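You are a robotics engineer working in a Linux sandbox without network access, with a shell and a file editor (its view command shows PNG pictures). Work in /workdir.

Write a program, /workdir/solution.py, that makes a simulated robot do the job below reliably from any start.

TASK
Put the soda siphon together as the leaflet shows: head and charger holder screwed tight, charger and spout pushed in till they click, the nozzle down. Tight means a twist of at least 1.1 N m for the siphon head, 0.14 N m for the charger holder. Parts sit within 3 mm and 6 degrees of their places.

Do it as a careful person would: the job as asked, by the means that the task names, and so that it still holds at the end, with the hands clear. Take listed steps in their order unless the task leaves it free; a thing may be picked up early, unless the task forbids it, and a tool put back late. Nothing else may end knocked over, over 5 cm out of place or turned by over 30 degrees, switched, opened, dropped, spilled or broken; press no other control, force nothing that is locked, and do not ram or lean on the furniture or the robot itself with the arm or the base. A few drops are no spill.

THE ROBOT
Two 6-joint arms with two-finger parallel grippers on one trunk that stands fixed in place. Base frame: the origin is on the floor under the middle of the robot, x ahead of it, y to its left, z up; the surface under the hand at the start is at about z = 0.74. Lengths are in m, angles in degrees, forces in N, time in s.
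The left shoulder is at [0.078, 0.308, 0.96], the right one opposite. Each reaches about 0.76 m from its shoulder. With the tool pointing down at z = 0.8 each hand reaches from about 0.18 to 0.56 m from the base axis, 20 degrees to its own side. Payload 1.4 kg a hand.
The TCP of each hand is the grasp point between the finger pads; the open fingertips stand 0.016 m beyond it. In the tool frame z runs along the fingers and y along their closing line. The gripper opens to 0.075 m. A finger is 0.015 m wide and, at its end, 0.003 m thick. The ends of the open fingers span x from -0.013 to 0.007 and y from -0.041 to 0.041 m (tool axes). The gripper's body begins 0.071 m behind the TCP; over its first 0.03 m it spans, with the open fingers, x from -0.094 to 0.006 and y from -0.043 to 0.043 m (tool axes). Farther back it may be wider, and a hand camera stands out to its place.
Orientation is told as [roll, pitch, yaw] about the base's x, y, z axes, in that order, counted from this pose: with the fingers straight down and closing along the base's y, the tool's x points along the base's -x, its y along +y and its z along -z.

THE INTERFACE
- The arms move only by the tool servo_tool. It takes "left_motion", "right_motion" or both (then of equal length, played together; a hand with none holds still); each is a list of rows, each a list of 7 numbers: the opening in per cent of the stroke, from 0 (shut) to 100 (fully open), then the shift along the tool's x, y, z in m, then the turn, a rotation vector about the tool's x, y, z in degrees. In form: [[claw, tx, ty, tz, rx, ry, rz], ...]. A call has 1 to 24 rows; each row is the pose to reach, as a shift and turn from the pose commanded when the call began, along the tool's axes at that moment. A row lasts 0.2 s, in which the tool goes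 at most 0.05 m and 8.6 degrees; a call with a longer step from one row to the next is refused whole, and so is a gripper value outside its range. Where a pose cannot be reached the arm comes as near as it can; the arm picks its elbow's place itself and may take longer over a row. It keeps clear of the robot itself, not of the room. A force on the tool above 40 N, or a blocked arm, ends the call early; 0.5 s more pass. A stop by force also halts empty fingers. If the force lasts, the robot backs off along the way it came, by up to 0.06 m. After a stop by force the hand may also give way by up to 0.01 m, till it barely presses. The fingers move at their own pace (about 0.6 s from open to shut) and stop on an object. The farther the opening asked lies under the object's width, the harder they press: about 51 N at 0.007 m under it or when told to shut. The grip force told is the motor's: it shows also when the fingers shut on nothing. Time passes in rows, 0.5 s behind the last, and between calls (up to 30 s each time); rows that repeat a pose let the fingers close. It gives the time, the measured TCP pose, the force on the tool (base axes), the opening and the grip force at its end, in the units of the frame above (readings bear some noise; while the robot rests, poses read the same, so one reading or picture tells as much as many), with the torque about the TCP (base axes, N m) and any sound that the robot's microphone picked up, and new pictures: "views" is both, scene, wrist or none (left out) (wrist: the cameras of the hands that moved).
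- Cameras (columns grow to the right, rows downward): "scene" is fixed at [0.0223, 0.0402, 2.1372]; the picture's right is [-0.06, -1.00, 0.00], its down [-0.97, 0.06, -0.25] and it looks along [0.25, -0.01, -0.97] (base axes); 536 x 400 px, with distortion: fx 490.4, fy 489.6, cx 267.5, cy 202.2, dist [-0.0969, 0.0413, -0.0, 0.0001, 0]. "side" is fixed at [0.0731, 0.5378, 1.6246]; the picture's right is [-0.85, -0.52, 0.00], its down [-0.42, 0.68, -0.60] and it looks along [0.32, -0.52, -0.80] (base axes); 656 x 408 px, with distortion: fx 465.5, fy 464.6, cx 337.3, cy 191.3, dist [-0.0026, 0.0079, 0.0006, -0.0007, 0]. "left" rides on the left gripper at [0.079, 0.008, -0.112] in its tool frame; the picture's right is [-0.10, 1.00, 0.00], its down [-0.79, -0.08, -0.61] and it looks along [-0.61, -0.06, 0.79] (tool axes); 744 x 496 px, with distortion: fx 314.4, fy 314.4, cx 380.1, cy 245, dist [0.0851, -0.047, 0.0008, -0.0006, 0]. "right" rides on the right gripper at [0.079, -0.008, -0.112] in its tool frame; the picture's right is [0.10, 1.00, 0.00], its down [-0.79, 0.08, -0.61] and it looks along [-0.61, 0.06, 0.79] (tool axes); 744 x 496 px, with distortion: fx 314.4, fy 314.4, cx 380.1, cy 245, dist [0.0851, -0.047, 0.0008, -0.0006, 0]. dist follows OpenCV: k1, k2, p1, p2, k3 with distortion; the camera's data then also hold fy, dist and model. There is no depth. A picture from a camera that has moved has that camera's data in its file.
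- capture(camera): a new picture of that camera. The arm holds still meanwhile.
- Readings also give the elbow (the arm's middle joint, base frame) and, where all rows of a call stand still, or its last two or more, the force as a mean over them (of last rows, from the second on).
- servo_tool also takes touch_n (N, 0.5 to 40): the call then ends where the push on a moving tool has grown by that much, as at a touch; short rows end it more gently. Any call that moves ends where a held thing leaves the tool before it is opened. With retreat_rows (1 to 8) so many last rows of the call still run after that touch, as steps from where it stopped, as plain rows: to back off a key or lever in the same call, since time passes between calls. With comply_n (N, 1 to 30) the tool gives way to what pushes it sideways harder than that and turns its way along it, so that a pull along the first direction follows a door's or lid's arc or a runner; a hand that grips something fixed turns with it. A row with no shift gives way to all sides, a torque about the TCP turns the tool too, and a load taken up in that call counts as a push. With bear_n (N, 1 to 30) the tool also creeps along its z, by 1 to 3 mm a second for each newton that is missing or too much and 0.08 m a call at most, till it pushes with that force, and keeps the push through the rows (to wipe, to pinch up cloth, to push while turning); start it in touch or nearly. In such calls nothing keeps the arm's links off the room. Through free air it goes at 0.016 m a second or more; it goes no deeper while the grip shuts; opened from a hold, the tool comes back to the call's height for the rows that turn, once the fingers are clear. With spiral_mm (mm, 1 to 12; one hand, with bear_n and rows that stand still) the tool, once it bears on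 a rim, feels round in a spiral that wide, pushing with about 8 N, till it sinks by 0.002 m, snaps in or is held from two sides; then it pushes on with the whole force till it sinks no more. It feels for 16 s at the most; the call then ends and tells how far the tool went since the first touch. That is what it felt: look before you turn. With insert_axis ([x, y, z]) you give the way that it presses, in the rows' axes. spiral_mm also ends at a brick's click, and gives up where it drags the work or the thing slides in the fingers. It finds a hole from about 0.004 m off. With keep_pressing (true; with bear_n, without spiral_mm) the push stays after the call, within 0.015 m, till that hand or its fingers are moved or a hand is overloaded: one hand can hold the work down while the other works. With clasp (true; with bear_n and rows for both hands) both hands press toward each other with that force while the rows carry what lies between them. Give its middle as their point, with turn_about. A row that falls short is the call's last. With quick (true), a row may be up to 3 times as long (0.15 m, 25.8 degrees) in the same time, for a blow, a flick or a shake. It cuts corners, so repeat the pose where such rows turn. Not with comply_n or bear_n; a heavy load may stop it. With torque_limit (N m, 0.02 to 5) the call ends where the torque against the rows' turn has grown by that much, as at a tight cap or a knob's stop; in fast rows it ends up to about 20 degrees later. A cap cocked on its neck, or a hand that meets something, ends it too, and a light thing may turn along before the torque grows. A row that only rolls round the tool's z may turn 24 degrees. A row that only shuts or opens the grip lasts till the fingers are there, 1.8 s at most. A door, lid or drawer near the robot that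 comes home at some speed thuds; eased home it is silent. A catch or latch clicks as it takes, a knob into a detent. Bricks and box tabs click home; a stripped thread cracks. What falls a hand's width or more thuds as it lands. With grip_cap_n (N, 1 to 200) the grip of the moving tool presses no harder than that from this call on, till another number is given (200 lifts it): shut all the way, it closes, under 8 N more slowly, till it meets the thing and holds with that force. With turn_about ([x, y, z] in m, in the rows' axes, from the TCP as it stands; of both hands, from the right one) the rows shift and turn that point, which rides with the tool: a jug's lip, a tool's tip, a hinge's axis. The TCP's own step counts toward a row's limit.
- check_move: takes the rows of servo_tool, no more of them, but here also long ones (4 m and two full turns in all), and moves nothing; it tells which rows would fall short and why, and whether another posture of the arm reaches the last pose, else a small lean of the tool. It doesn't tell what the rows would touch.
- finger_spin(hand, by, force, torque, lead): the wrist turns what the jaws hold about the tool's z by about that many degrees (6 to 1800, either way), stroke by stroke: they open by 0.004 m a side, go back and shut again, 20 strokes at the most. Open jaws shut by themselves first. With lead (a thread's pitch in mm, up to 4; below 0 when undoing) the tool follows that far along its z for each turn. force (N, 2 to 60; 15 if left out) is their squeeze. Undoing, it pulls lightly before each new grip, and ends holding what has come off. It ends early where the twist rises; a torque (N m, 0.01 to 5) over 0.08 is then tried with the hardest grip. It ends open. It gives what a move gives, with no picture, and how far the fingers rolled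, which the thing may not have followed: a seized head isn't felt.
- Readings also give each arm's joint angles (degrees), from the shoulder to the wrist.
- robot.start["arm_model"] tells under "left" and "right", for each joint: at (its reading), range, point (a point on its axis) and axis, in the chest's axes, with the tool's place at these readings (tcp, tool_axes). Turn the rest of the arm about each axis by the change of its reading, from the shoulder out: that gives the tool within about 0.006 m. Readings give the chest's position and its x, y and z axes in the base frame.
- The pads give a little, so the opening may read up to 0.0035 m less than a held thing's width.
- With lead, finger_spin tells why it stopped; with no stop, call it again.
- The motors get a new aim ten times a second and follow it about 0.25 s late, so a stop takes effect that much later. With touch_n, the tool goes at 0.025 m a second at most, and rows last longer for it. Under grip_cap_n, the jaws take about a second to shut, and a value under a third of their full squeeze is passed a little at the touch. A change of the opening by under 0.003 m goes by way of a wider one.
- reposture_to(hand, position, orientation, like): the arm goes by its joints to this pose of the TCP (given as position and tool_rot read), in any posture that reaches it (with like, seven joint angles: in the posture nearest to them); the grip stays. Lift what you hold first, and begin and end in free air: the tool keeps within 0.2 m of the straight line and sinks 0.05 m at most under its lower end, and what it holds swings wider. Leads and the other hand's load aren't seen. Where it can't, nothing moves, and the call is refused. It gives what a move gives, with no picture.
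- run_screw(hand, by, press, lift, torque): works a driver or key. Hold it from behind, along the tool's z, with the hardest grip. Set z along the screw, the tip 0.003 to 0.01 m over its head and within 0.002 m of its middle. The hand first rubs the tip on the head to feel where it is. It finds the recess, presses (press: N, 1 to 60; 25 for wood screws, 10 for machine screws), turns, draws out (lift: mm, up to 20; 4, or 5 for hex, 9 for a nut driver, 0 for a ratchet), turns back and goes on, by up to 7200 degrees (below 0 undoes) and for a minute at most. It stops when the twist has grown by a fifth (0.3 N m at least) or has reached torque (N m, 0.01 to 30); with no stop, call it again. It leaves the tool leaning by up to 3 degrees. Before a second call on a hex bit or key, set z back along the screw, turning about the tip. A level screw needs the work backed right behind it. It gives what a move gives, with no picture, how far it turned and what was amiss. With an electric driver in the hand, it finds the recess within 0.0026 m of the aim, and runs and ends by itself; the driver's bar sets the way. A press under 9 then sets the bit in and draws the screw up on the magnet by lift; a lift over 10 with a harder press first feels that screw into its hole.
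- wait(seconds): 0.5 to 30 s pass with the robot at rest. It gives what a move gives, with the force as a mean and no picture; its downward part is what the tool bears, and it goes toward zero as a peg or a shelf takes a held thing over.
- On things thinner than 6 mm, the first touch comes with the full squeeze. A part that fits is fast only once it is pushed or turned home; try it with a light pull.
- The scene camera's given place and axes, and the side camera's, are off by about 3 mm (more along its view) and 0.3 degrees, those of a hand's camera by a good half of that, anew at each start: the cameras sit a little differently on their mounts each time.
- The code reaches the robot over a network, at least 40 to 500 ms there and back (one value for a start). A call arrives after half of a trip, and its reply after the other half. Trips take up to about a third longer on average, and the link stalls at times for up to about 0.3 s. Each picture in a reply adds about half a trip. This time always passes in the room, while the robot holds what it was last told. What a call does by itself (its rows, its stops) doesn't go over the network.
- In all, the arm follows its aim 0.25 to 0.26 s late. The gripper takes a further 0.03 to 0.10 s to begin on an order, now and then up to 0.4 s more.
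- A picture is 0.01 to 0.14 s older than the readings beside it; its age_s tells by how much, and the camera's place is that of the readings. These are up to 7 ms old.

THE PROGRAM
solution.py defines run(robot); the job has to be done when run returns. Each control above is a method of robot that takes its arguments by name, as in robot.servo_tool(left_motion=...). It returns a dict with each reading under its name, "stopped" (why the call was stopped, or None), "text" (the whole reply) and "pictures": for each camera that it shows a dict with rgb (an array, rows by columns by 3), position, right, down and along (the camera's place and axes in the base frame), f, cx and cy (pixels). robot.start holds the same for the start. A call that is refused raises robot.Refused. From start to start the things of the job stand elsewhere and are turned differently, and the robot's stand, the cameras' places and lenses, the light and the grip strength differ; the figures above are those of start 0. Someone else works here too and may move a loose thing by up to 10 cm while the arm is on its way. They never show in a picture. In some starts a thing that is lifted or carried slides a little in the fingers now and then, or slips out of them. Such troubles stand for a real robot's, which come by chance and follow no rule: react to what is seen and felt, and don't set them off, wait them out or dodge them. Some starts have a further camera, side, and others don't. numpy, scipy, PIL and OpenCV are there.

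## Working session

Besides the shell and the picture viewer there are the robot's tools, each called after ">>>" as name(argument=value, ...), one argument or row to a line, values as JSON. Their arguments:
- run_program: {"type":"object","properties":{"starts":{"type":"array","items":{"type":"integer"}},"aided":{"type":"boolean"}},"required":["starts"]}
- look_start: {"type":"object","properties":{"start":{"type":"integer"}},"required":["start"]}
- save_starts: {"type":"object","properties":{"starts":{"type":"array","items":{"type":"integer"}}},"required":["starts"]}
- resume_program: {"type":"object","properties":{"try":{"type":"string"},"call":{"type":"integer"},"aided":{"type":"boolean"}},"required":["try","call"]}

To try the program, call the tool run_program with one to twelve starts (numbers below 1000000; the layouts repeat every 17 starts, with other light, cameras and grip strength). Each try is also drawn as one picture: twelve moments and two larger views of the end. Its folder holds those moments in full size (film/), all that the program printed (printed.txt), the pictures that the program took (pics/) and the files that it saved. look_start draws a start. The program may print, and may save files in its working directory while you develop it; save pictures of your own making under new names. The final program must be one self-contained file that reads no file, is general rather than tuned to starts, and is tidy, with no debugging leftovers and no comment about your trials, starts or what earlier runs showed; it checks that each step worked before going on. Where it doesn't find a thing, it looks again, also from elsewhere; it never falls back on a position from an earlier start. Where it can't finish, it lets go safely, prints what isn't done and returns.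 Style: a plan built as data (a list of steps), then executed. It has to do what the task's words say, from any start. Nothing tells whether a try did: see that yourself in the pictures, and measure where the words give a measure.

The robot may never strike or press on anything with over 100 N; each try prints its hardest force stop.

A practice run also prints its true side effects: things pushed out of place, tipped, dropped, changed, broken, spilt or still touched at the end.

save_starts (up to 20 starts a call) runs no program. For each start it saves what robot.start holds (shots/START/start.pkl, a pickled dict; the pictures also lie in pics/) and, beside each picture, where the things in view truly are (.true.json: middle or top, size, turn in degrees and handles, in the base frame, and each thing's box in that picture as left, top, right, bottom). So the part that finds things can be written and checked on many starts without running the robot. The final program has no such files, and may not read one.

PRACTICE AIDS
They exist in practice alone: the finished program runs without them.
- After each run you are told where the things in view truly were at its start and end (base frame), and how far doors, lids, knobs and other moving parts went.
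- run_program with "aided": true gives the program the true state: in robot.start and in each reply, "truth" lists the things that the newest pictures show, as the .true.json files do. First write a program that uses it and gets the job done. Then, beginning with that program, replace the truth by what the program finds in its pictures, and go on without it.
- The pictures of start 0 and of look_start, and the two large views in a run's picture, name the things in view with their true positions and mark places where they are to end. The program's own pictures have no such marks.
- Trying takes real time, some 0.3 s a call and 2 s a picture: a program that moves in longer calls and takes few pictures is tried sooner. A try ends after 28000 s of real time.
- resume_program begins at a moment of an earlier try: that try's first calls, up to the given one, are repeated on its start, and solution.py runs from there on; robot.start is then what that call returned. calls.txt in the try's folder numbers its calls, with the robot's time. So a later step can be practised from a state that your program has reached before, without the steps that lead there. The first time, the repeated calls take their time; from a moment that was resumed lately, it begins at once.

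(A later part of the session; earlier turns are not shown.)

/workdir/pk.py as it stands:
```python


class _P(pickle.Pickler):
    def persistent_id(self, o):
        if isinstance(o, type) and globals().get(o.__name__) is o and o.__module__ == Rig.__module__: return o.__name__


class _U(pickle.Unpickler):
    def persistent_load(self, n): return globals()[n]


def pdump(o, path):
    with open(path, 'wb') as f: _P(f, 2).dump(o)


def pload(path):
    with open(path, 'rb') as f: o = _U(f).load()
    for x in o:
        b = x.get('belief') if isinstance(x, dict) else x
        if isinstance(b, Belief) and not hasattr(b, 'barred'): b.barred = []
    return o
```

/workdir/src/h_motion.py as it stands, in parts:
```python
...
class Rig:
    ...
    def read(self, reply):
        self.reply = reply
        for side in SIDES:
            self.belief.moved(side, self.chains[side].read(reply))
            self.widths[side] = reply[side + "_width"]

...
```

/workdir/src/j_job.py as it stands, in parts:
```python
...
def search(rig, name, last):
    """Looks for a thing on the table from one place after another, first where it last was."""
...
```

View /workdir/s208a.png

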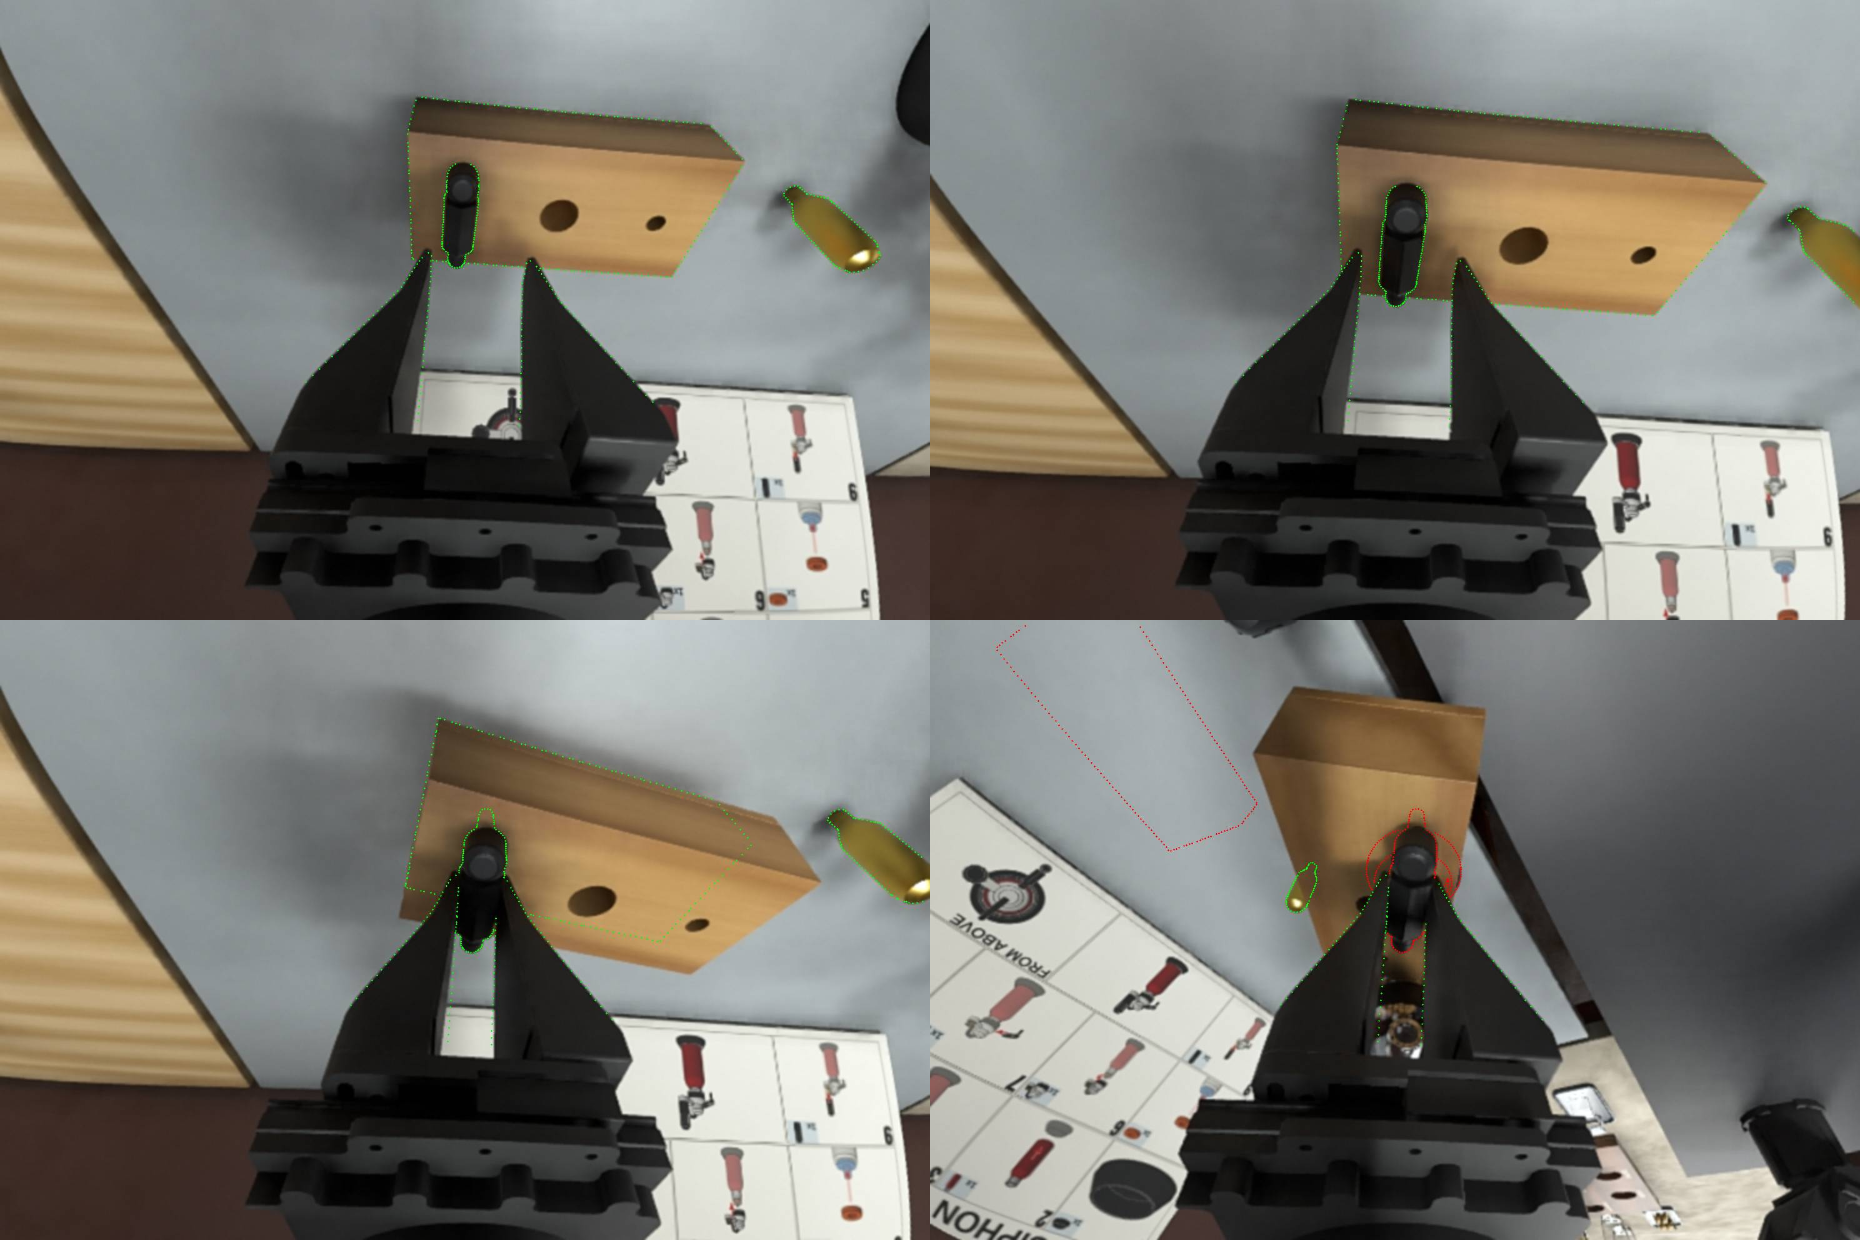

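```bash
cd /workdir; cat > t73.py <<'EOF'
import glob,re
for f in sorted(glob.glob('runs/*/log.txt')):
    L=open(f).read().split('\n')
    for i,l in enumerate(L):
        if 'TAKE spout' in l:
            seg=L[i:i+30]
            k=[j for j,x in enumerate(seg) if 'spout in hand' in x]
            if not k: continue
            seg=seg[:k[0]+1]
            looks=[re.search(r'bloc\S+',x) for x in seg if 'LOOK' in x]
            sp=[re.search(r' spou[+!?]\S+',x) for x in seg if 'LOOK' in x]
            trim=[x for x in seg if 'trim' in x]
            go=[x for x in seg if 'go miss' in x]
            print(f[5:-8].ljust(13),l.split('grip')[1],[m.group(0)[4:] if m else None for m in looks[-2:]],sp[-1].group(0) if sp[-1] else None,trim[-1].split('miss')[1] if trim else '',go[-1].split('miss')[1],re.search(r'ax \[[^]]*\]',seg[-1]).group(0))
EOF
python3 t73.py | tail -90; cat lib.py
```

```text
033_start60    (-17, 0, 0) tilt 10 up -0.2 ['+0.83/1', '+0.81/2']  spou+0.63/1  [-0.1  0.1  0.9] 0.7deg  [-2.  -0.1 -1.6] 0.7deg ax [ -9.8   1.3 -56.4]
033_start63    (-19, 0, 0) tilt 79 up -0.1 [None, None]  spou+0.53/1  [0.8 0.8 1. ] 0.5deg  [-2.2  0.2 -5.4] 0.8deg ax [ -3.8  56.2 -10.7]
033_start63    (-19, 0, 0) tilt 80 up -0.1 ['+0.81/1', '+0.78/1']  spou+0.56/2  [-0.3 -0.9  2.5] 0.1deg  [-1.   0.4 -1.8] 0.4deg ax [ -7.1 -55.2 -13.8]
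033_start64    (-19, 0, 0) tilt 78 up 0.0 ['+0.73/1', '+0.73/2']  spou+0.55/1  [0.9 0.4 0.1] 0.0deg  [ 1.5  0.3 -3. ] 0.3deg ax [  0.  -56.2 -11.1]
033_start64    (-19, 0, 0) tilt 80 up -0.1 ['+0.77/1', '+0.79/0']  spou+0.60/2  [-0.4  0.1  0. ] 0.3deg  [-1.5 -0.9 -2.7] 0.5deg ax [-2.8 57.1 -3.4]
033_start64    (-19, 0, 0) tilt 80 up -0.1 ['+0.52/1', '+0.56/1']  spou+0.59/3  [0.6 0.5 0.5] 0.2deg  [-1.  -0.  -1.5] 0.2deg ax [-2.1 57.  -5.3]
033_start64    (-19, 0, 0) tilt 80 up -0.1 ['+0.51/1', '+0.60/0']  spou+0.53/3  [-0.9 -0.6 -0.9] 0.2deg  [-2.3 -0.5 -3.1] 0.6deg ax [-1.6 56.9 -6.1]
033_start64    (-19, 0, 0) tilt 80 up -0.1 ['+0.45/1', '+0.54/1']  spou+0.52/4  [-1.   0.5 -0.3] 0.1deg  [-1.8 -0.5 -0.2] 0.1deg ax [-1.2 57.1 -4.5]
033_start64    (-19, 0, 0) tilt 80 up -0.1 ['+0.39/1', '+0.60/4']  spou+0.65/2  [ 0.  -0.7 -0.6] 0.4deg  [-0.9  0.3 -1.8] 0.1deg ax [-0.7 57.3 -0.3]
033_start64    (-19, 0, 0) tilt 80 up -0.1 ['+0.66/2', '+0.75/1']  spou+0.68/2  [ 0.4 -0.6  0.2] 0.1deg  [-2.2 -0.  -0.5] 0.0deg ax [-3.1 57.1 -3.5]
033_start64    (-19, 0, 0) tilt 80 up -0.1 ['+0.52/1', '+0.62/1']  spou+0.61/3  [ 0.9  0.5 -1.4] 0.2deg  [-0.6 -0.8  0.1] 0.3deg ax [ 1.3 57.3 -1.3]
033_start66    (-19, 0, 0) tilt 78 up -0.0 ['+0.40/1', '+0.41/1']  spou+0.41/1  [-2.4 -1.   0.7] 0.7deg  [-3.9 -2.  -6.5] 1.0deg ax [  0.5  56.  -12.1]
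033_start66    (-19, 0, 0) tilt 78 up -0.1 ['+0.67/2', '+0.66/1']  spou+0.27/1  [ 0.3 -0.7  2.7] 0.2deg  [-0.8  3.1 -2. ] 1.1deg ax [ -2.6 -55.8 -12.6]
033_start67    (-17, 0, 0) tilt 10 up -0.2 ['+0.86/1', '+0.82/4']  spou+0.51/1  [-2.2  0.8  0.5] 0.3deg  [ 2.4 -0.2 -0.5] 0.2deg ax [ -9.7   2.  -56.4]
035_start47    (-17, 0, 0) tilt 10 up -0.2 ['+0.85/1', '+0.82/1']  spou+0.58/1  [-0.4  0.6  0.9] 0.3deg  [-0.1 -0.3 -1.1] 0.1deg ax [ -9.9   2.2 -56.4]
035_start60    (-17, 0, 0) tilt 10 up -0.2 ['+0.83/2', '+0.81/1']  spou+0.61/1  [0.6 0.2 0.7] 0.2deg  [-0.6 -0.3 -2.2] 0.6deg ax [ -9.5  -0.7 -56.5]
036_start68    (-17, 0, 0) tilt 10 up -0.2 ['+0.83/2', '+0.79/3']  spou+0.51/0  [-1.4  0.7  1.8] 0.4deg  [ 1.3 -0.9 -2.2] 0.3deg ax [-10.   -0.9 -56.4]
036_start69    (-17, 0, 0) tilt 10 up -0.2 ['+0.86/1', '+0.84/3']  spou+0.54/1  [-1.6  0.2  1. ] 0.3deg  [ 1.2 -1.1  0.1] 0.6deg ax [ -9.5   2.6 -56.4]
036_start69    (-15.5, 0, 0) tilt 156 up -0.4 ['+0.85/1', '+0.89/1']  spou+0.63/1  [ 0.1 -0.5  1.9] 0.4deg  [ 2.5  0.5 -1.6] 0.3deg ax [-25.2   1.9  51.4]
036_start69    (-15.5, 0, 0) tilt 120 up -0.9 [None, None]  spou+0.65/1  [-1.   0.  -2.3] 0.6deg  [-3.1 -0.9 -8.4] 1.1deg ax [-50.4  -0.1  27.3]
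036_start69    (-15.5, 0, 0) tilt 48 up 0.7 ['+0.82/0', '+0.70/2']  spou+0.77/1  [-0.7  0.3  0.2] 0.4deg  [-3.4 -0.9 -2.8] 0.8deg ax [ 43.6   1.3 -37.1]
036_start69    (-17, 0, 0) tilt 10 up -0.2 ['+0.84/1', '+0.82/1']  spou+0.51/1  [-1.5  0.4  0.4] 0.5deg  [ 1.3 -1.8  0.6] 0.7deg ax [-10.1  -1.7 -56.4]
036_start71    (-17, 0, 0) tilt 0 up 0.0 ['+0.71/1', '+0.75/1']  spou+0.60/2  [-1.4  1.4  0.9] 0.8deg  [ 0.  -2.2 -0.3] 0.7deg ax [  1.    3.  -57.2]
036_start72    (-17, 0, 0) tilt 10 up -0.2 ['+0.80/3', '+0.80/1']  spou+0.53/2  [0.2 2.9 2. ] 0.4deg  [ 4.  -5.   0.3] 1.5deg ax [ -9.5   4.  -56.4]
036_start72    (-15.5, 0, 0) tilt 96 up -1.0 [None, '+0.75/1']  spou+0.50/1  [0.8 0.6 1.7] 0.2deg  [-4.   5.8 -9.8] 2.4deg ax [-57.    1.5   5.9]
036_start72    (-15.5, 0, 0) tilt 48 up 0.7 [None, None]  spou+0.63/2  [-0.2  0.1  1.2] 0.5deg  [ -3.9  -2.4 -11.3] 1.5deg ax [ 41.4   1.3 -39.6]
036_start72    (-17, 0, 0) tilt 10 up -0.2 ['+0.77/1', '+0.73/1']  spou+0.51/1  [-0.2 -0.3  1.5] 0.5deg  [-1.8 -0.6 -1. ] 0.4deg ax [-10.3  -0.3 -56.4]
036_start73    (-17, 0, 0) tilt 0 up 0.0 ['+0.81/0', '+0.79/1']  spou+0.60/1  [0.8 0.4 1.9] 0.2deg  [ 0.5 -0.  -1.5] 0.0deg ax [ -0.6  -0.1 -57.3]
036_start73    (-17, 0, 0) tilt 0 up 0.0 ['+0.80/1', '+0.79/1']  spou+0.57/1  [-1.2 -1.1 -0.8] 0.2deg  [-2.4 -0.5 -2.8] 0.5deg ax [ -0.    0.  -57.3]
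036_start73    (-17, 0, 0) tilt 0 up 0.0 ['+0.79/1', '+0.74/1']  spou+0.55/0  [-1.  -0.3 -0.3] 0.6deg  [ 0.3 -0.1 -1.6] 0.2deg ax [  0.6  -0.1 -57.3]
036_start73    (-17, 0, 0) tilt 0 up 0.0 ['+0.79/1', '+0.77/1']  spou+0.57/0  [-1.7 -0.3 -0.5] 0.4deg  [-1.  -0.9  1.3] 0.3deg ax [ -0.1  -1.  -57.3]
036_start73    (-17, 0, 0) tilt 0 up 0.0 ['+0.80/2', '+0.73/2']  spou+0.54/1  [-1.5 -1.  -0.1] 0.6deg  [ 1.7  1.2 -0.2] 0.3deg ax [  0.3  -0.4 -57.3]
036_start73    (-17, 0, 0) tilt 0 up 0.0 ['+0.79/1', '+0.77/1']  spou+0.57/1  [-3.  -0.9 -0.4] 0.6deg  [ 0.1 -0.3 -1.3] 0.3deg ax [  0.4  -0.4 -57.3]
036_start73    (-17, 0, 0) tilt 0 up 0.0 ['+0.80/0', '+0.80/1']  spou+0.59/1  [-2.8 -1.5 -0.4] 0.7deg  [-1.1  0.7 -1.2] 0.3deg ax [  0.1  -0.1 -57.3]
036_start73    (-17, 0, 0) tilt 0 up 0.0 ['+0.79/1', '+0.79/1']  spou+0.58/0  [-0.2  0.2 -0.2] 0.7deg  [-0.4 -1.3 -0.8] 0.3deg ax [  0.5   0.  -57.3]
036_start73    (-17, 0, 0) tilt 0 up 0.0 ['+0.79/1', '+0.76/1']  spou+0.54/0  [-0.5  0.  -0.5] 0.1deg  [ 0.7 -0.1 -0.5] 0.3deg ax [  0.   -0.8 -57.3]
036_start73    (-17, 0, 0) tilt 0 up 0.0 ['+0.79/1', '+0.76/1']  spou+0.55/1  [-0.5  0.1 -0.5] 0.5deg  [-1.1 -0.7  1.2] 0.4deg ax [  0.2   0.2 -57.3]
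036_start73    (-17, 0, 0) tilt 0 up 0.0 ['+0.80/1', '+0.78/1']  spou+0.56/1  [-0.3  0.   1.1] 0.4deg  [-0.7 -1.2 -0.1] 0.4deg ax [  0.1  -1.4 -57.3]
036_start73    (-17, 0, 0) tilt 0 up 0.0 ['+0.79/1', '+0.77/1']  spou+0.56/1  [ 0.4  0.3 -0.1] 0.4deg  [ 1.5 -0.5 -0.4] 0.2deg ax [  0.2  -0.1 -57.3]
036_start73    (-17, 0, 0) tilt 0 up 0.0 ['+0.82/1', '+0.78/1']  spou+0.57/1  [-0.6 -0.2  0.8] 0.1deg  [-0.6 -1.  -0.1] 0.2deg ax [  0.5  -0.1 -57.3]
036_start73    (-17, 0, 0) tilt 0 up 0.0 ['+0.79/1', '+0.73/1']  spou+0.58/0  [1.1 0.5 0.4] 0.1deg  [ 0.  -1.1 -1.3] 0.3deg ax [  0.    0.3 -57.3]
036_start73    (-17, 0, 0) tilt 0 up 0.0 ['+0.79/1', '+0.79/1']  spou+0.57/0  [ 0.2  0.  -0.2] 0.2deg  [-1.6 -0.5 -2.3] 0.4deg ax [  0.2  -0.1 -57.3]
036_start73    (-15.5, 0, 0) tilt 12 up 0.2 ['+0.70/1', '+0.69/1']  spou+0.56/1  [0.7 0.7 0.1] 0.1deg  [ 0.8 -0.4 -2.9] 0.5deg ax [ 12.5   0.2 -55.9]
036_start73    (-15.5, 0, 0) tilt 12 up 0.2 ['+0.77/1', '+0.71/1']  spou+0.53/0  [ 0.6 -0.1  0.4] 0.2deg  [-0.4  0.2  0.3] 0.3deg ax [ 12.6   0.3 -55.9]
036_start73    (-15.5, 0, 0) tilt 0 up 0.0 ['+0.82/1', '+0.76/1']  spou+0.43/0  [ 1.   0.2 -0. ] 0.1deg  [-1.4  0.7  0.2] 0.1deg ax [ -0.5   0.5 -57.3]
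036_start74    (-17, 0, 0) tilt 10 up -0.2 ['+0.83/2', '+0.83/1']  spou+0.44/1  [-0.3  0.8  1.3] 0.3deg  [ 0.3 -1.7 -4.2] 0.4deg ax [-10.1   0.4 -56.4]
036_start74    (-15.5, 0, 0) tilt 36 up 0.6 ['+0.69/4', '+0.70/2']  spou+0.40/2  [0.4 0.5 1.3] 0.1deg  [-3.8 -1.1 -6.5] 1.5deg ax [ 33.9   0.6 -46.2]
036_start74    (-17, 0, 0) tilt 10 up -0.2 ['+0.81/1', '+0.81/1']  spou+0.44/1  [-1.6 -1.   0.5] 0.5deg  [ 0.5  0.  -4. ] 0.3deg ax [ -9.4  -0.  -56.5]
036_start79    (-22, 0, 0) tilt 7 up 0.1 ['+0.81/1', '+0.60/4']  spou+0.51/1  [-1.   0.8  0.5] 0.4deg  [ 1.9 -1.4  0.2] 0.5deg ax [  7.1   0.  -56.9]
037_start81    (-17, 0, 0) tilt 10 up -0.2 ['+0.86/1', '+0.83/5']  spou+0.40/2  [0.7 0.9 0.5] 0.3deg  [2.1 0.3 1.3] 0.5deg ax [-10.2   4.2 -56.2]
037_start82    (-17, 0, 0) tilt 10 up -0.2 ['+0.86/1', '+0.68/5']  spou+0.60/1  [-2.8  0.1  0.2] 0.2deg  [ 3.6 -0.6  1.2] 0.9deg ax [ -9.9   1.7 -56.4]
037_start83    (-17, 0, 0) tilt 10 up -0.2 ['+0.79/1', '+0.80/4']  spou+0.55/1  [0.2 0.8 0.6] 0.2deg  [2.1 0.3 2.2] 0.7deg ax [ -9.6   1.8 -56.5]
037_start84    (-17, 0, 0) tilt 10 up -0.2 ['+0.81/1', '+0.81/2']  spou+0.50/1  [-0.3  0.7  1.5] 0.1deg  [ 0.3 -0.  -1.6] 0.3deg ax [ -9.7   2.3 -56.4]
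037_start85    (-17, 0, 0) tilt 10 up -0.2 ['+0.80/2', '+0.80/4']  spou+0.46/1  [-1.7 -0.2  1.9] 0.4deg  [ 0.9 -0.8 -1.3] 0.1deg ax [ -9.7   0.4 -56.5]
037_start86    (-17, 0, 0) tilt 10 up -0.2 ['+0.86/1', '+0.84/1']  spou+0.56/1  [0.  0.7 0.6] 0.2deg  [ 1.6 -0.5 -1.5] 0.3deg ax [ -9.5   0.8 -56.5]
037_start87    (-17, 0, 0) tilt 10 up -0.2 ['+0.81/1', '+0.80/3']  spou+0.59/0  [-1.1 -0.7  0.7] 0.1deg  [-0.1  1.9 -2.9] 0.2deg ax [-10.4   0.9 -56.3]
037_start88    (-17, 0, 0) tilt 0 up 0.0 ['+0.82/1', '+0.78/2']  spou+0.51/0  [-1.3  0.2 -0.2] 0.3deg  [1.1 0.1 0.6] 0.5deg ax [ -0.    1.1 -57.3]
037_start89    (-17, 0, 0) tilt 10 up -0.2 ['+0.85/1', '+0.82/5']  spou+0.62/1  [-2.8  0.4  0.8] 0.3deg  [ 2.6 -0.6 -0.1] 0.2deg ax [ -9.8   0.4 -56.5]
037_start90    (-17, 0, 0) tilt 10 up -0.2 ['+0.84/1', '+0.82/1']  spou+0.58/1  [-1.1  0.2  1. ] 0.1deg  [0.3 0.3 0.1] 0.1deg ax [-10.1   2.1 -56.4]
037_start96    (-22, 0, 0) tilt 7 up 0.1 ['+0.77/2', '+0.75/4']  spou+0.67/1  [-0.3 -0.1  1.9] 0.4deg  [ 1.9 -0.9 -0.5] 0.2deg ax [  7.9   2.9 -56.7]
038_start203   (-17, 0, 0) tilt 10 up -0.2 ['+0.83/1', '+0.81/2']  spou+0.56/1  [-1.3 -0.4  0.5] 0.4deg  [-0.5  0.5 -1.4] 0.4deg ax [ -9.9  -1.5 -56.4]
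038_start204   (-17, 0, 0) tilt 10 up -0.2 ['+0.84/2', '+0.84/2']  spou+0.49/1  [0.2 0.4 0.7] 0.2deg  [ 0.8 -0.9  0.8] 0.1deg ax [-10.2   2.  -56.4]
038_start205   (-17, 0, 0) tilt 10 up -0.2 ['+0.85/1', '+0.84/4']  spou+0.55/1  [-1.3  0.4  0.5] 0.1deg  [ 1.2 -1.2 -0.8] 0.6deg ax [ -9.7   1.3 -56.5]
038_start215   (-22, 0, 0) tilt 7 up 0.1 ['+0.82/1', '+0.80/2']  spou+0.64/1  [-0.8  0.7  0.2] 0.1deg  [-0.3 -0.1  0.1] 0.2deg ax [  7.3   2.  -56.8]
038_start91    (-17, 0, 0) tilt 10 up -0.2 ['+0.85/1', '+0.83/4']  spou+0.48/2  [-1.8 -0.5  0.4] 0.5deg  [ 0.9  0.4 -1.1] 0.3deg ax [ -9.7   4.4 -56.3]
038_start92    (-17, 0, 0) tilt 10 up -0.2 ['+0.83/1', '+0.81/4']  spou+0.62/1  [-2.7  0.4  0.9] 0.6deg  [ 1.1 -2.6 -1.7] 0.6deg ax [ -9.8   2.  -56.4]
038_start93    (-17, 0, 0) tilt 10 up -0.2 ['+0.82/1', '+0.81/5']  spou+0.51/2  [-2.6  0.2  1. ] 0.4deg  [1.9 0.6 1.1] 0.4deg ax [ -9.3   4.3 -56.4]
038_start94    (-17, 0, 0) tilt 10 up -0.2 ['+0.85/1', '+0.83/1']  spou+0.66/1  [-1.6 -0.4 -0.2] 0.3deg  [-0.  -0.4 -2.9] 0.3deg ax [-10.2  -1.5 -56.4]
038_start95    (-17, 0, 0) tilt 10 up -0.2 ['+0.81/1', '+0.79/2']  spou+0.56/1  [1.  0.7 1.7] 0.4deg  [-0.2 -1.1  0.2] 0.4deg ax [-10.3   1.  -56.4]
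038_start97    (-17, 0, 0) tilt 10 up -0.2 ['+0.81/1', '+0.80/5']  spou+0.58/1  [-0.3 -0.4  0.3] 0.2deg  [ 3.9 -0.2  1.6] 0.9deg ax [ -9.8   0.9 -56.4]
038_start98    (-17, 0, 0) tilt 10 up -0.2 ['+0.83/1', '+0.83/5']  spou+0.56/2  [-1.1  0.3  1. ] 0.3deg  [ 1.9  0.8 -0.1] 0.5deg ax [-10.2   3.4 -56.3]
038_start99    (-17, 0, 0) tilt 10 up -0.2 ['+0.85/1', '+0.82/1']  spou+0.57/0  [-0.2 -0.1  0.8] 0.1deg  [ 1.1 -1.3  0.6] 0.2deg ax [ -9.9   1.  -56.4]
040_start100   (-17, 0, 0) tilt 10 up -0.2 ['+0.81/1', '+0.81/2']  spou+0.62/1  [-0.6  0.9  0.6] 0.3deg  [1.4 0.5 1.3] 0.4deg ax [ -9.8   1.9 -56.4]
040_start219   (-17, 0, 0) tilt 10 up -0.2 ['+0.78/1', '+0.75/2']  spou+0.57/1  [0.1 0.7 0.8] 0.3deg  [ 1.1 -0.4  1. ] 0.2deg ax [-10.1   2.4 -56.4]
040_start236   (-17, 0, 0) tilt 10 up -0.2 ['+0.77/1', '+0.77/3']  spou+0.56/1  [-0.4  0.3  1.3] 0.4deg  [2.4 0.2 1. ] 0.6deg ax [-10.    2.  -56.4]
043_start206   (-17, 0, 0) tilt 10 up -0.2 ['+0.82/1', '+0.80/2']  spou+0.52/1  [-1.  -0.5  0.8] 0.1deg  [-1.6 -0.1 -3.5] 0.7deg ax [-10.3   0.9 -56.4]
043_start208   (-17, 0, 0) tilt 10 up -0.2 ['+0.83/1', '+0.44/2']  spou+0.43/1  [-0.9 -2.   0.7] 0.5deg  [-2.6  0.2 -7.5] 1.5deg ax [ -8.5  -1.8 -56.6]
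043_start209   (-17, 0, 0) tilt 10 up -0.2 ['+0.85/1', '+0.84/1']  spou+0.60/1  [0.1 0.3 0.6] 0.2deg  [-1.4 -0.1 -1. ] 0.4deg ax [ -9.8   2.6 -56.4]
043_start210   (-17, 0, 0) tilt 10 up -0.2 ['+0.83/1', '+0.83/1']  spou+0.54/1  [-0.8 -0.2  0.4] 0.2deg  [-1.1 -1.  -3. ] 0.5deg ax [ -9.8  -1.6 -56.4]
043_start211   (-17, 0, 0) tilt 10 up -0.2 ['+0.84/1', '+0.83/2']  spou+0.61/1  [-2.5  0.1  1.1] 0.5deg  [-1.1 -1.3 -2.1] 0.7deg ax [-10.3   1.8 -56.3]
043_start212   (-17, 0, 0) tilt 20 up -0.3 ['+0.83/1', '+0.83/2']  spou+0.53/1  [0.5 0.3 1.4] 0.2deg  [-6.1  4.3 -1.9] 1.3deg ax [-19.2   1.9 -53.9]
043_start213   (-17, 0, 0) tilt 10 up -0.2 ['+0.82/2', '+0.79/2']  spou+0.50/2  [-0.3 -0.9  1.2] 0.1deg  [ 0.3  0.5 -1.9] 0.4deg ax [-10.   -1.8 -56.4]
043_start214   (-15.5, 0, 0) tilt 144 up -0.6 ['+0.79/1', '?0.13/0']  spou+0.55/4  [ 1.7 -1.7  0.7] 0.5deg  [2.8 1.8 1.4] 0.5deg ax [-33.2  -0.5  46.7]
043_start214   (-15.5, 0, 0) tilt 168 up -0.2 ['+0.59/0', '+0.60/1']  spou+0.78/1  [ 0.   0.4 -0.6] 0.2deg  [-3.6  0.1 -6.2] 1.3deg ax [-10.7  -0.6  56.3]
043_start214   (-15.5, 0, 0) tilt 108 up -1.0 [None, None]  spou+0.73/2  [-2.1  0.6  0.5] 0.4deg  [ 2.  -1.4  1.9] 0.3deg ax [-55.5   0.7  14.1]
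043_start214   (-15.5, 0, 0) tilt 48 up -0.7 [None, None]  spou+0.68/1  [-0.1 -0.3  0.2] 0.2deg  [ 0.5  0.3 -0.8] 0.1deg ax [-43.6   0.1 -37.2]
043_start214   (-22, 0, 0) tilt 0 up 0.0 ['+0.77/1', '+0.75/1']  spou+0.61/0  [-1.  -0.7 -0.5] 0.4deg  [ 1.1 -0.1  2.7] 0.7deg ax [ -0.3   0.2 -57.3]
043_start216   (-17, 0, 0) tilt 10 up -0.2 ['+0.78/1', '+0.75/2']  spou+0.59/1  [ 0.  -0.7  0.8] 0.1deg  [0.6 0.6 1.2] 0.6deg ax [-10.3   1.9 -56.3]
043_start217   (-17, 0, 0) tilt 10 up -0.2 ['+0.81/1', '+0.81/3']  spou+0.57/1  [-1.2  0.2  1.7] 0.5deg  [-0.1 -0.3  0.7] 0.2deg ax [ -9.5   1.5 -56.5]
043_start218   (-17, 0, 0) tilt 10 up -0.2 ['+0.84/1', '+0.81/2']  spou+0.57/1  [-0.7 -0.9  1.1] 0.2deg  [ 0.8  0.8 -1.6] 0.6deg ax [ -9.2   1.4 -56.5]
import os; os.environ['OMP_NUM_THREADS']='1'; os.environ['OPENBLAS_NUM_THREADS']='1'
import glob,pickle,time
for _f in sorted(glob.glob('/workdir/src/[a-y]_*.py')): exec(compile(open(_f).read(),_f,'exec'))
from dv import *
exec(open('/workdir/pk.py').read())
np.set_printoptions(precision=3,suppress=True,linewidth=200)
cv2.setNumThreads(1)
NAMES={'siphon foot':'foot','siphon bottle':'bottle','neck sleeve':'sleeve','riser tube':'tube','head gasket':'gasket','siphon head':'head','siphon spout':'spout','soda charger':'charger','charger holder':'holder','drying block':'block','leaflet':'leaflet'}
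def state(d,i):
    s,_,tr,_=pload(f'/workdir/runs/{d}/state{i}.pkl'); rig=Rig.__new__(Rig); vars(rig).update(s); rig.belief.leeway=getattr(rig.belief,'leeway',0); return rig
fmt=lambda a:' '.join('  .' if not np.isfinite(x) else f'{x:3.0f}' for x in a)
import json
def captures(d):
    """call number -> (side, picture, q)"""
    ns=[int(l.split()[0]) for l in open(f'/workdir/runs/{d}/calls.txt') if 'capture' in l]
    fs=[f for f in sorted(glob.glob(f'/workdir/runs/{d}/pics/*.png'),key=lambda f:int(os.path.basename(f).split('_')[0])) if not os.path.basename(f).startswith('000')]
    C=calls(d); return ns,fs,C
def shot(rig,f,C,n):
    side=f.split('_')[-1][:-4]; p=json.load(open(f[:-4]+'.json')); p['rgb']=cv2.imread(f)[...,::-1].copy(); s=Shot(rig.eyes,side,p); s.q=[c for c in C if c[0]<n][-1][4]; return s
```

```bash
cd /workdir; cat src/e_vision.py | sed -n 150,290p; sed -n 1,120p src/f_find.py
```

```text
        self.by_twist = np.concatenate([by_shift, -by_shift @ skew(seen - origin(T))], -1)
        self.normal_by_twist = np.einsum("ni,nij->nj", self.normal, self.by_twist)


class Match:
    """A shape fitted to a picture. The pose is prior + root @ z, so z counts standard deviations.
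    Glare may swell or shrink the outline by so many pixels."""

    def __init__(self, view, shape, prior, cov, others, glare):
        self.view, self.shape, self.prior, self.others, self.glare = view, shape, prior, others, glare
        values, vectors = np.linalg.eigh(cov + spread(0.3, 0.2))
        self.root = vectors * np.sqrt(np.abs(values))
        self.z, self.support, self.outline = np.zeros(6), 0.0, None

    def pose(self):
        return nudged(self.prior, self.root @ self.z)

    def draw(self):
        self.outline = Outline(self.shape, self.pose(), self.view.lens, self.others)
        return len(self.outline.points) >= 12 and self.view.lens.inside(self.outline.uv).all()

    def blur(self):
        """How many pixels the prior leaves open."""
        return np.sqrt((norm(self.outline.by_twist @ self.root) ** 2).mean(0).max())

    def scan(self, reach, bends=True):
        """Tries all shifts within reach for a few changes of size and tilt, and keeps the best."""
        line, view = self.outline, self.view
        field = line.by_twist @ self.root
        mean = field.mean(0)
        still = np.linalg.svd(mean)[2][2:].T
        _, sizes, ways = np.linalg.svd(line.normal_by_twist @ self.root @ still, full_matrices=False)
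        steps = np.minimum(2.0 * sizes[:3] / np.sqrt(len(field)) / 1.3, [5, 2, 1] if bends else 0).astype(int)
        trials = np.array(list(itertools.product(*(np.arange(-n, n + 1) * 2.2 / (n + 0.3) for n in steps))))
        trials = trials[norm(trials) < 2.9] @ ways[:3] @ still.T
        offsets = np.clip(np.round(np.einsum("nij,tj->tni", field, trials)), -25, 25).astype(int)
        slack = np.abs(offsets).max()
        angle = 2 * np.arctan2(line.normal[:, 1], line.normal[:, 0]).astype(np.float32)[:, None, None]
        cos, sin = (windows(m, line.uv, reach + slack) for m in view.edges())
        response = np.maximum(cos * np.cos(angle) + sin * np.sin(angle), 0) * view.suits(
            line, lambda m, i, side: windows(m, line.uv[i] + 2 * side * line.normal[i], reach + slack))
        response = cv2.dilate(response.reshape(-1, response.shape[2]), np.ones((3, 3))).reshape(response.shape)
        patches = sliding_window_view(response, (2 * reach + 1,) * 2, axis=(1, 2))
        shifts = np.stack(np.meshgrid(*[np.arange(-reach, reach + 1)] * 2), -1) @ np.linalg.pinv(mean).T
        best = -np.inf
        for trial, offset in zip(trials, offsets + slack):
            fit = cv2.blur(patches[np.arange(len(offset)), offset[:, 1], offset[:, 0]].mean(0), (2, 2), anchor=(0, 0))
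            score = fit - dot(self.z + trial + shifts, self.z + trial + shifts) / 150
            if score.max() > best:
                best, at = score.max(), np.unravel_index(score.argmax(), score.shape)
                z, self.support = self.z + trial + shifts[at], fit[at]
        self.z = z

    def probe(self, reach):
        """The distance along each normal to the likeliest edge, and how good that edge is."""
        line, view = self.outline, self.view
        s = np.arange(-reach - 1.25, reach + 1.3, 0.5)
        path = line.uv[:, None] + s[:, None] * line.normal[:, None]
        beside = (line.normal[:, ::-1] * [-1, 1])[:, None]
        profile = sum(sample(view.image, path + k * beside) for k in (-1, 0, 1)) / 3
        step = norm(profile[:, 3:] - profile[:, :-3])
        s, path = (s[3:] + s[:-3]) / 2, (path[:, 3:] + path[:, :-3]) / 2
        angle = 2 * np.arctan2(line.normal[:, 1], line.normal[:, 0])[:, None]
        cos, sin = (sample(m, path) for m in view.edges())
        good = np.maximum(cos * np.cos(angle) + sin * np.sin(angle), 0) * view.suits(
            line, lambda m, i, side: sample(m, path[i] + 2 * side * line.normal[i, None]))
        peak = (step[:, 1:-1] >= step[:, 2:]) & (step[:, 1:-1] > step[:, :-2])
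        score = peak * good[:, 1:-1] * np.sqrt(step[:, 1:-1]) * np.exp(-0.5 * (s[1:-1] / (0.8 * reach)) ** 2)
        rows, i = np.arange(len(score)), score.argmax(1) + 1
        a, b, c = step[rows, i - 1], step[rows, i], step[rows, i + 1]
        found = score.max(1) > 0
        return np.where(found, s[i] + 0.25 * (a - c) / np.minimum(a - 2 * b + c, -1e-6), 0), found * good[rows, i]

    def settle(self, reach):
        """One round of robust least squares on the edges near the outline."""
        self.outline.place(self.pose())
        gap, good = self.probe(reach)
        J, swell = self.outline.normal_by_twist, self.glare * self.outline.swell
        A, fit = np.c_[J @ self.root, swell], np.r_[self.z, 0, 0]
        gap = gap + A @ fit
        trust = good * min(self.outline.length / 6, 40) / len(gap) / max(0.5, reach / 3) ** 2
        for _ in range(5):
            weight = trust / (1 + ((gap - A @ fit) / (reach / 3)) ** 2)
            fit = np.linalg.solve(A.T @ (weight[:, None] * A) + np.eye(8), A.T @ (weight * gap))
        self.z, self.support = fit[:6], float(np.mean(good * ramp(np.abs(gap - A @ fit), 1.6, 0.6)))
        told = np.linalg.inv(swell.T @ (weight[:, None] * swell) + np.eye(2)) @ (swell.T * weight)
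        weighed = J.T * weight - (J.T * weight) @ swell @ told
        self.information, self.pull = weighed @ J, weighed @ gap

    def find(self):
        """Looks as far around the prior as that leaves open. False if the shape is out of view."""
        if not self.draw():
            return False
        if self.blur() > 1.2:
            self.scan(int(min(3.5 * self.blur() + 2, 70)))
        return True

    def polish(self):
        for reaches in ((4, 3), (2, 1.5, 1.5)):
            if not self.draw():
                self.support = 0.0
                return
            for reach in reaches:
                self.settle(reach)
        if self.shape is SHAPES["spout"]:
            self.support *= ramp(self.nozzle_missing(), 0.8, 0.4)

    def nozzle_missing(self):
        """The spout's body looks alike all round: how much of its nozzle should show here, but is not there."""
        points, lens = apply(self.pose(), NOZZLE), self.view.lens
        uv, depth = lens.pixels(points), cast([(self.shape, self.pose()), *self.others], unit(points))[0]
        dark = sample(cv2.dilate(self.view.colour("dark"), np.ones((3, 3))), uv[None])[0]
        return np.mean((depth > norm(points) - 8.5 * MM) * lens.inside(uv) * (1 - dark))

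    def merit(self):
        """The support, less for a shape that is mostly hidden."""
        return self.support * min(self.outline.share + 0.25, 1)

    def overlap(self, colour):
        """How well a colour's patch in the picture and that colour on the shape coincide."""
        T, grid = self.pose(), np.linspace(-1.2, 1.2, 90) * self.shape.radius
        middle = apply(T, self.shape.centre)
        across = unit(cross(middle, Y))
        rays = unit(middle + grid[:, None, None] * across + grid[:, None] * cross(unit(middle), across)).reshape(-1, 3)
        uv = self.view.lens.pixels(rays)
        _, surface, number = cast([(self.shape, T), *self.others], rays)
        drawn, seen = np.array(PALETTE)[surface] == colour, sample(self.view.colour(colour), uv[None])[0]
        told = self.view.lens.inside(uv) & ((number == 0) | ~drawn)
        return np.minimum(drawn, seen) @ told / (np.maximum(drawn, seen) @ told + 1)

    def evidence(self, swing=0.0):
        """The fit as information, no surer than shapes and lenses allow, nor than so many degrees of a swing
        between the fingers."""
        T = self.pose()
        middle = apply(T, self.outline.points.mean(0))
        floor = spread(0.12 + 0.7 * norm(middle), 0.3)
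        floor[:3, :3] += np.outer(middle, middle) * 0.005 ** 2
        M, tool = carry(origin(T) - middle), inverse(MOUNTS[self.view.side])
        hinge = carry(origin(T) - origin(tool))[:, 3:] @ tool[:3, 1] * np.radians(swing)
        soften = np.linalg.inv(np.eye(6) + self.information @ (M @ floor @ M.T + np.outer(hinge, hinge)))
        return soften @ self.information, soften @ self.pull


# ---------------------------------------------------------------- finding the things

BENCH = ((0.13, 0.64), (-0.58, 0.48))
IN_BLOCK = pose(R=turn(Z, [0, 180])) @ pose(np.array([50.2, 18, 47]) * MM, turn(Z, 90))
# name: its colour, the middle of that colour in the thing (mm), half its width (mm), turns to try (degrees)
MARKS = {
    "bottle": ("red", (0, 0, 70), 30, [0]),
    "gasket": ("orange", (0, 0, 4), 14, [0]),
    "foot": ("black", (0, 0, 10), 40, [0]),
    "block": ("wood", (0, 0, 28), 45, range(0, 180, 20)),
    "tube": ("blue", (0, 0, 148), 11, range(0, 360, 15)),
    "sleeve": ("white top", (0, 0, 56), 17, [0]),
    "holder": ("black", (0, 0, 40), 16, [0]),
    "charger": ("gold", (0, 0, 38), 10, [0]),
    "head": ("gold", (52, 0, 50), 9, range(0, 360, 20)),
    "spout": ("black", (-18, 0, 0), 10, range(0, 360, 20)),
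}
FALLEN_MARKS = {"sleeve": ("white top", (0, 0, 28), 17, [0]), "head": ("black", (0, 0, 11), 16, [0])}
ENOUGH = {"bottle": 0.4, "gasket": 0.4, "foot": 0.35, "block": 0.35, "tube": 0.3, "sleeve": 0.35, "holder": 0.4,
          "charger": 0.35, "head": 0.3, "spout": 0.3, "left": 0.3, "right": 0.3}
MOVED = {"table": spread((12, 12, 0.1), (0.1, 0.1, 12)), "base": spread((2, 2, 5), (5, 5, 15)),
         "hand": spread((5, 1, 5), (4, 10, 4))}
TUMBLED = spread((6, 6, 3), 7)
CHANCE = np.random.default_rng(0)


@dataclasses.dataclass(frozen=True)
class Rest:
    """A way to rest on the table or the block: the thing's height in mm, its turn from upright in degrees,
    by how many mm and degrees these may be off, and the cost of putting it down so."""
    height: float = 0.0
    lean: tuple = (0, 0, 0)
    mm: float = 0.1
    degrees: float = 0.1
    fallen: bool = False
    cost: float = 0.0

    def pose(self):
        return pose(self.height * MM * Z, rot_exp(np.radians(self.lean)))


def fallen(height, *lean):
    return Rest(height, lean, 0.7, 1, True, 3)


RESTS = {name: [Rest()] for name in MARKS} | {
    "bottle": [Rest(), fallen(29.8, 0, 90, 0)],
    "sleeve": [Rest(), fallen(13.2, 0, 85, 0), fallen(56, 0, 180, 0)],
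    "tube": [Rest(4, (0, 86, 0), 0.7, 0.5), Rest(8, (0, 21, 0), 5, 6)],
    "head": [Rest(), fallen(23, 72, 25, 0), fallen(28, -27, -99, 0)]
    + [Rest(height, lean, 1, 2, True) for height, *lean in (
        (60.2, 151, 65, 0), (28, 27, -99, 0), (47.4, -86, 53, 0), (18.6, -41, 32, 0), (64.2, -117, 71, 0),
        (13, 9, 33, 0), (13, -9, 33, 0), (16.6, 32, 32, 0), (47.5, 34, -129, 0))],
    "holder": [Rest(), fallen(15.1, 0, 90, 0)],
    "charger": [Rest(cost=8), fallen(8.9, 0, 90, 0)],
    "gasket": [Rest(), Rest(16, (0, 90, 0), 1, 2, True)],
    "spout": [fallen(8.1, 78, 0, 0), fallen(8.1, -78, 0, 0)]
    + [Rest(7, (roll, 0, 0), 0.8, 2, True, 6) for roll in (120, -120)]
    + [Rest(height, (roll, 0, 0), 1, 3, True) for height, roll in ((7, 180), (47, 0), (48, 78), (48, -78), (47, 180))],
}


def patches_of(view, camera, scene, colour, height, size, count):
    """Places at this height over the table where the picture shows an unexplained patch of a colour."""
    cell = 3 * MM
    grid = np.stack(np.meshgrid(*(np.arange(*span, cell) for span in BENCH), [height]), -1)[:, :, 0]
    seen = apply(inverse(camera), grid)
    uv = view.lens.pixels(seen)
    level = sample(view.colour(colour), uv) * view.lens.inside(uv)
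    lit = level > 0.1
    depth, surface, _ = cast(scene, unit(seen[lit]))
    level[lit] *= (depth > norm(seen[lit]) - 15 * MM) & (np.array(PALETTE)[surface] != colour)
    scale = size * MM / cell
    level = cv2.morphologyEx(level, cv2.MORPH_CLOSE, np.ones((2 * int(min(scale, 5)) + 1,) * 2))
    blob = cv2.GaussianBlur(level, (0, 0), 0.6 * scale) - 0.9 * cv2.GaussianBlur(level, (0, 0), 1.8 * scale)
    peaks = (blob >= cv2.dilate(blob, np.ones((2 * int(scale) + 1,) * 2))) & (blob > 0.1)
    return grid[peaks][np.argsort(-blob[peaks])[:count]]


class Eyes:
    """Keeps the belief in step with the hand cameras' pictures."""

    def __init__(self, belief, widths, grey):
        self.belief, self.widths, self.grey = belief, widths, grey
        self.mishaps, self.misses = False, collections.Counter()

    def view(self, side, picture):
        return View(side, picture, self.grey[side])

    def learn_grey(self, side, shots):
        """The table's colour in this camera: the middle of the brighter half of the table's middle."""
        grid = np.stack(np.meshgrid(np.linspace(0.2, 0.46, 40), np.linspace(-0.3, 0.2, 60), [TABLE]), -1).reshape(-1, 3)
        colours = []
        for camera, picture in shots:
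            lens = Lens(picture)
            uv = lens.pixels(apply(inverse(camera), grid))
            u, v = uv[lens.inside(uv) & (uv[:, 1] < 200)].astype(int).T
            colours.append(picture["rgb"][v, u])
        colours = np.vstack(colours).astype(float) + 1
        shade = colours / colours.mean(1, keepdims=True)
        self.grey[side] = np.median(shade, 0) * np.percentile(colours.mean(1), 60)

    def match(self, view, name, belief=None):
        belief = belief or self.belief
        scene = scenery(belief, self.widths, view.camera)
        shape, _ = scene.pop(name)
        prior, J = belief.relative(name, view.camera)
        glare = 1.0 if name == "tube" and belief.parent[name] in SIDES else 0.0
        match = Match(view, shape, prior, J @ belief.P @ J.T, list(scene.values()), glare)
        match.name, match.J, match.belief = name, J, belief
        return match

    def end_on(self, match):
        """The hand that holds the long tube sees little of how it swings between the fingers."""
        return match.name == "tube" and self.belief.parent["tube"] == match.view.side

    def accept(self, match):
        self.belief.update(match.J, *match.evidence(8 * self.end_on(match)))
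```

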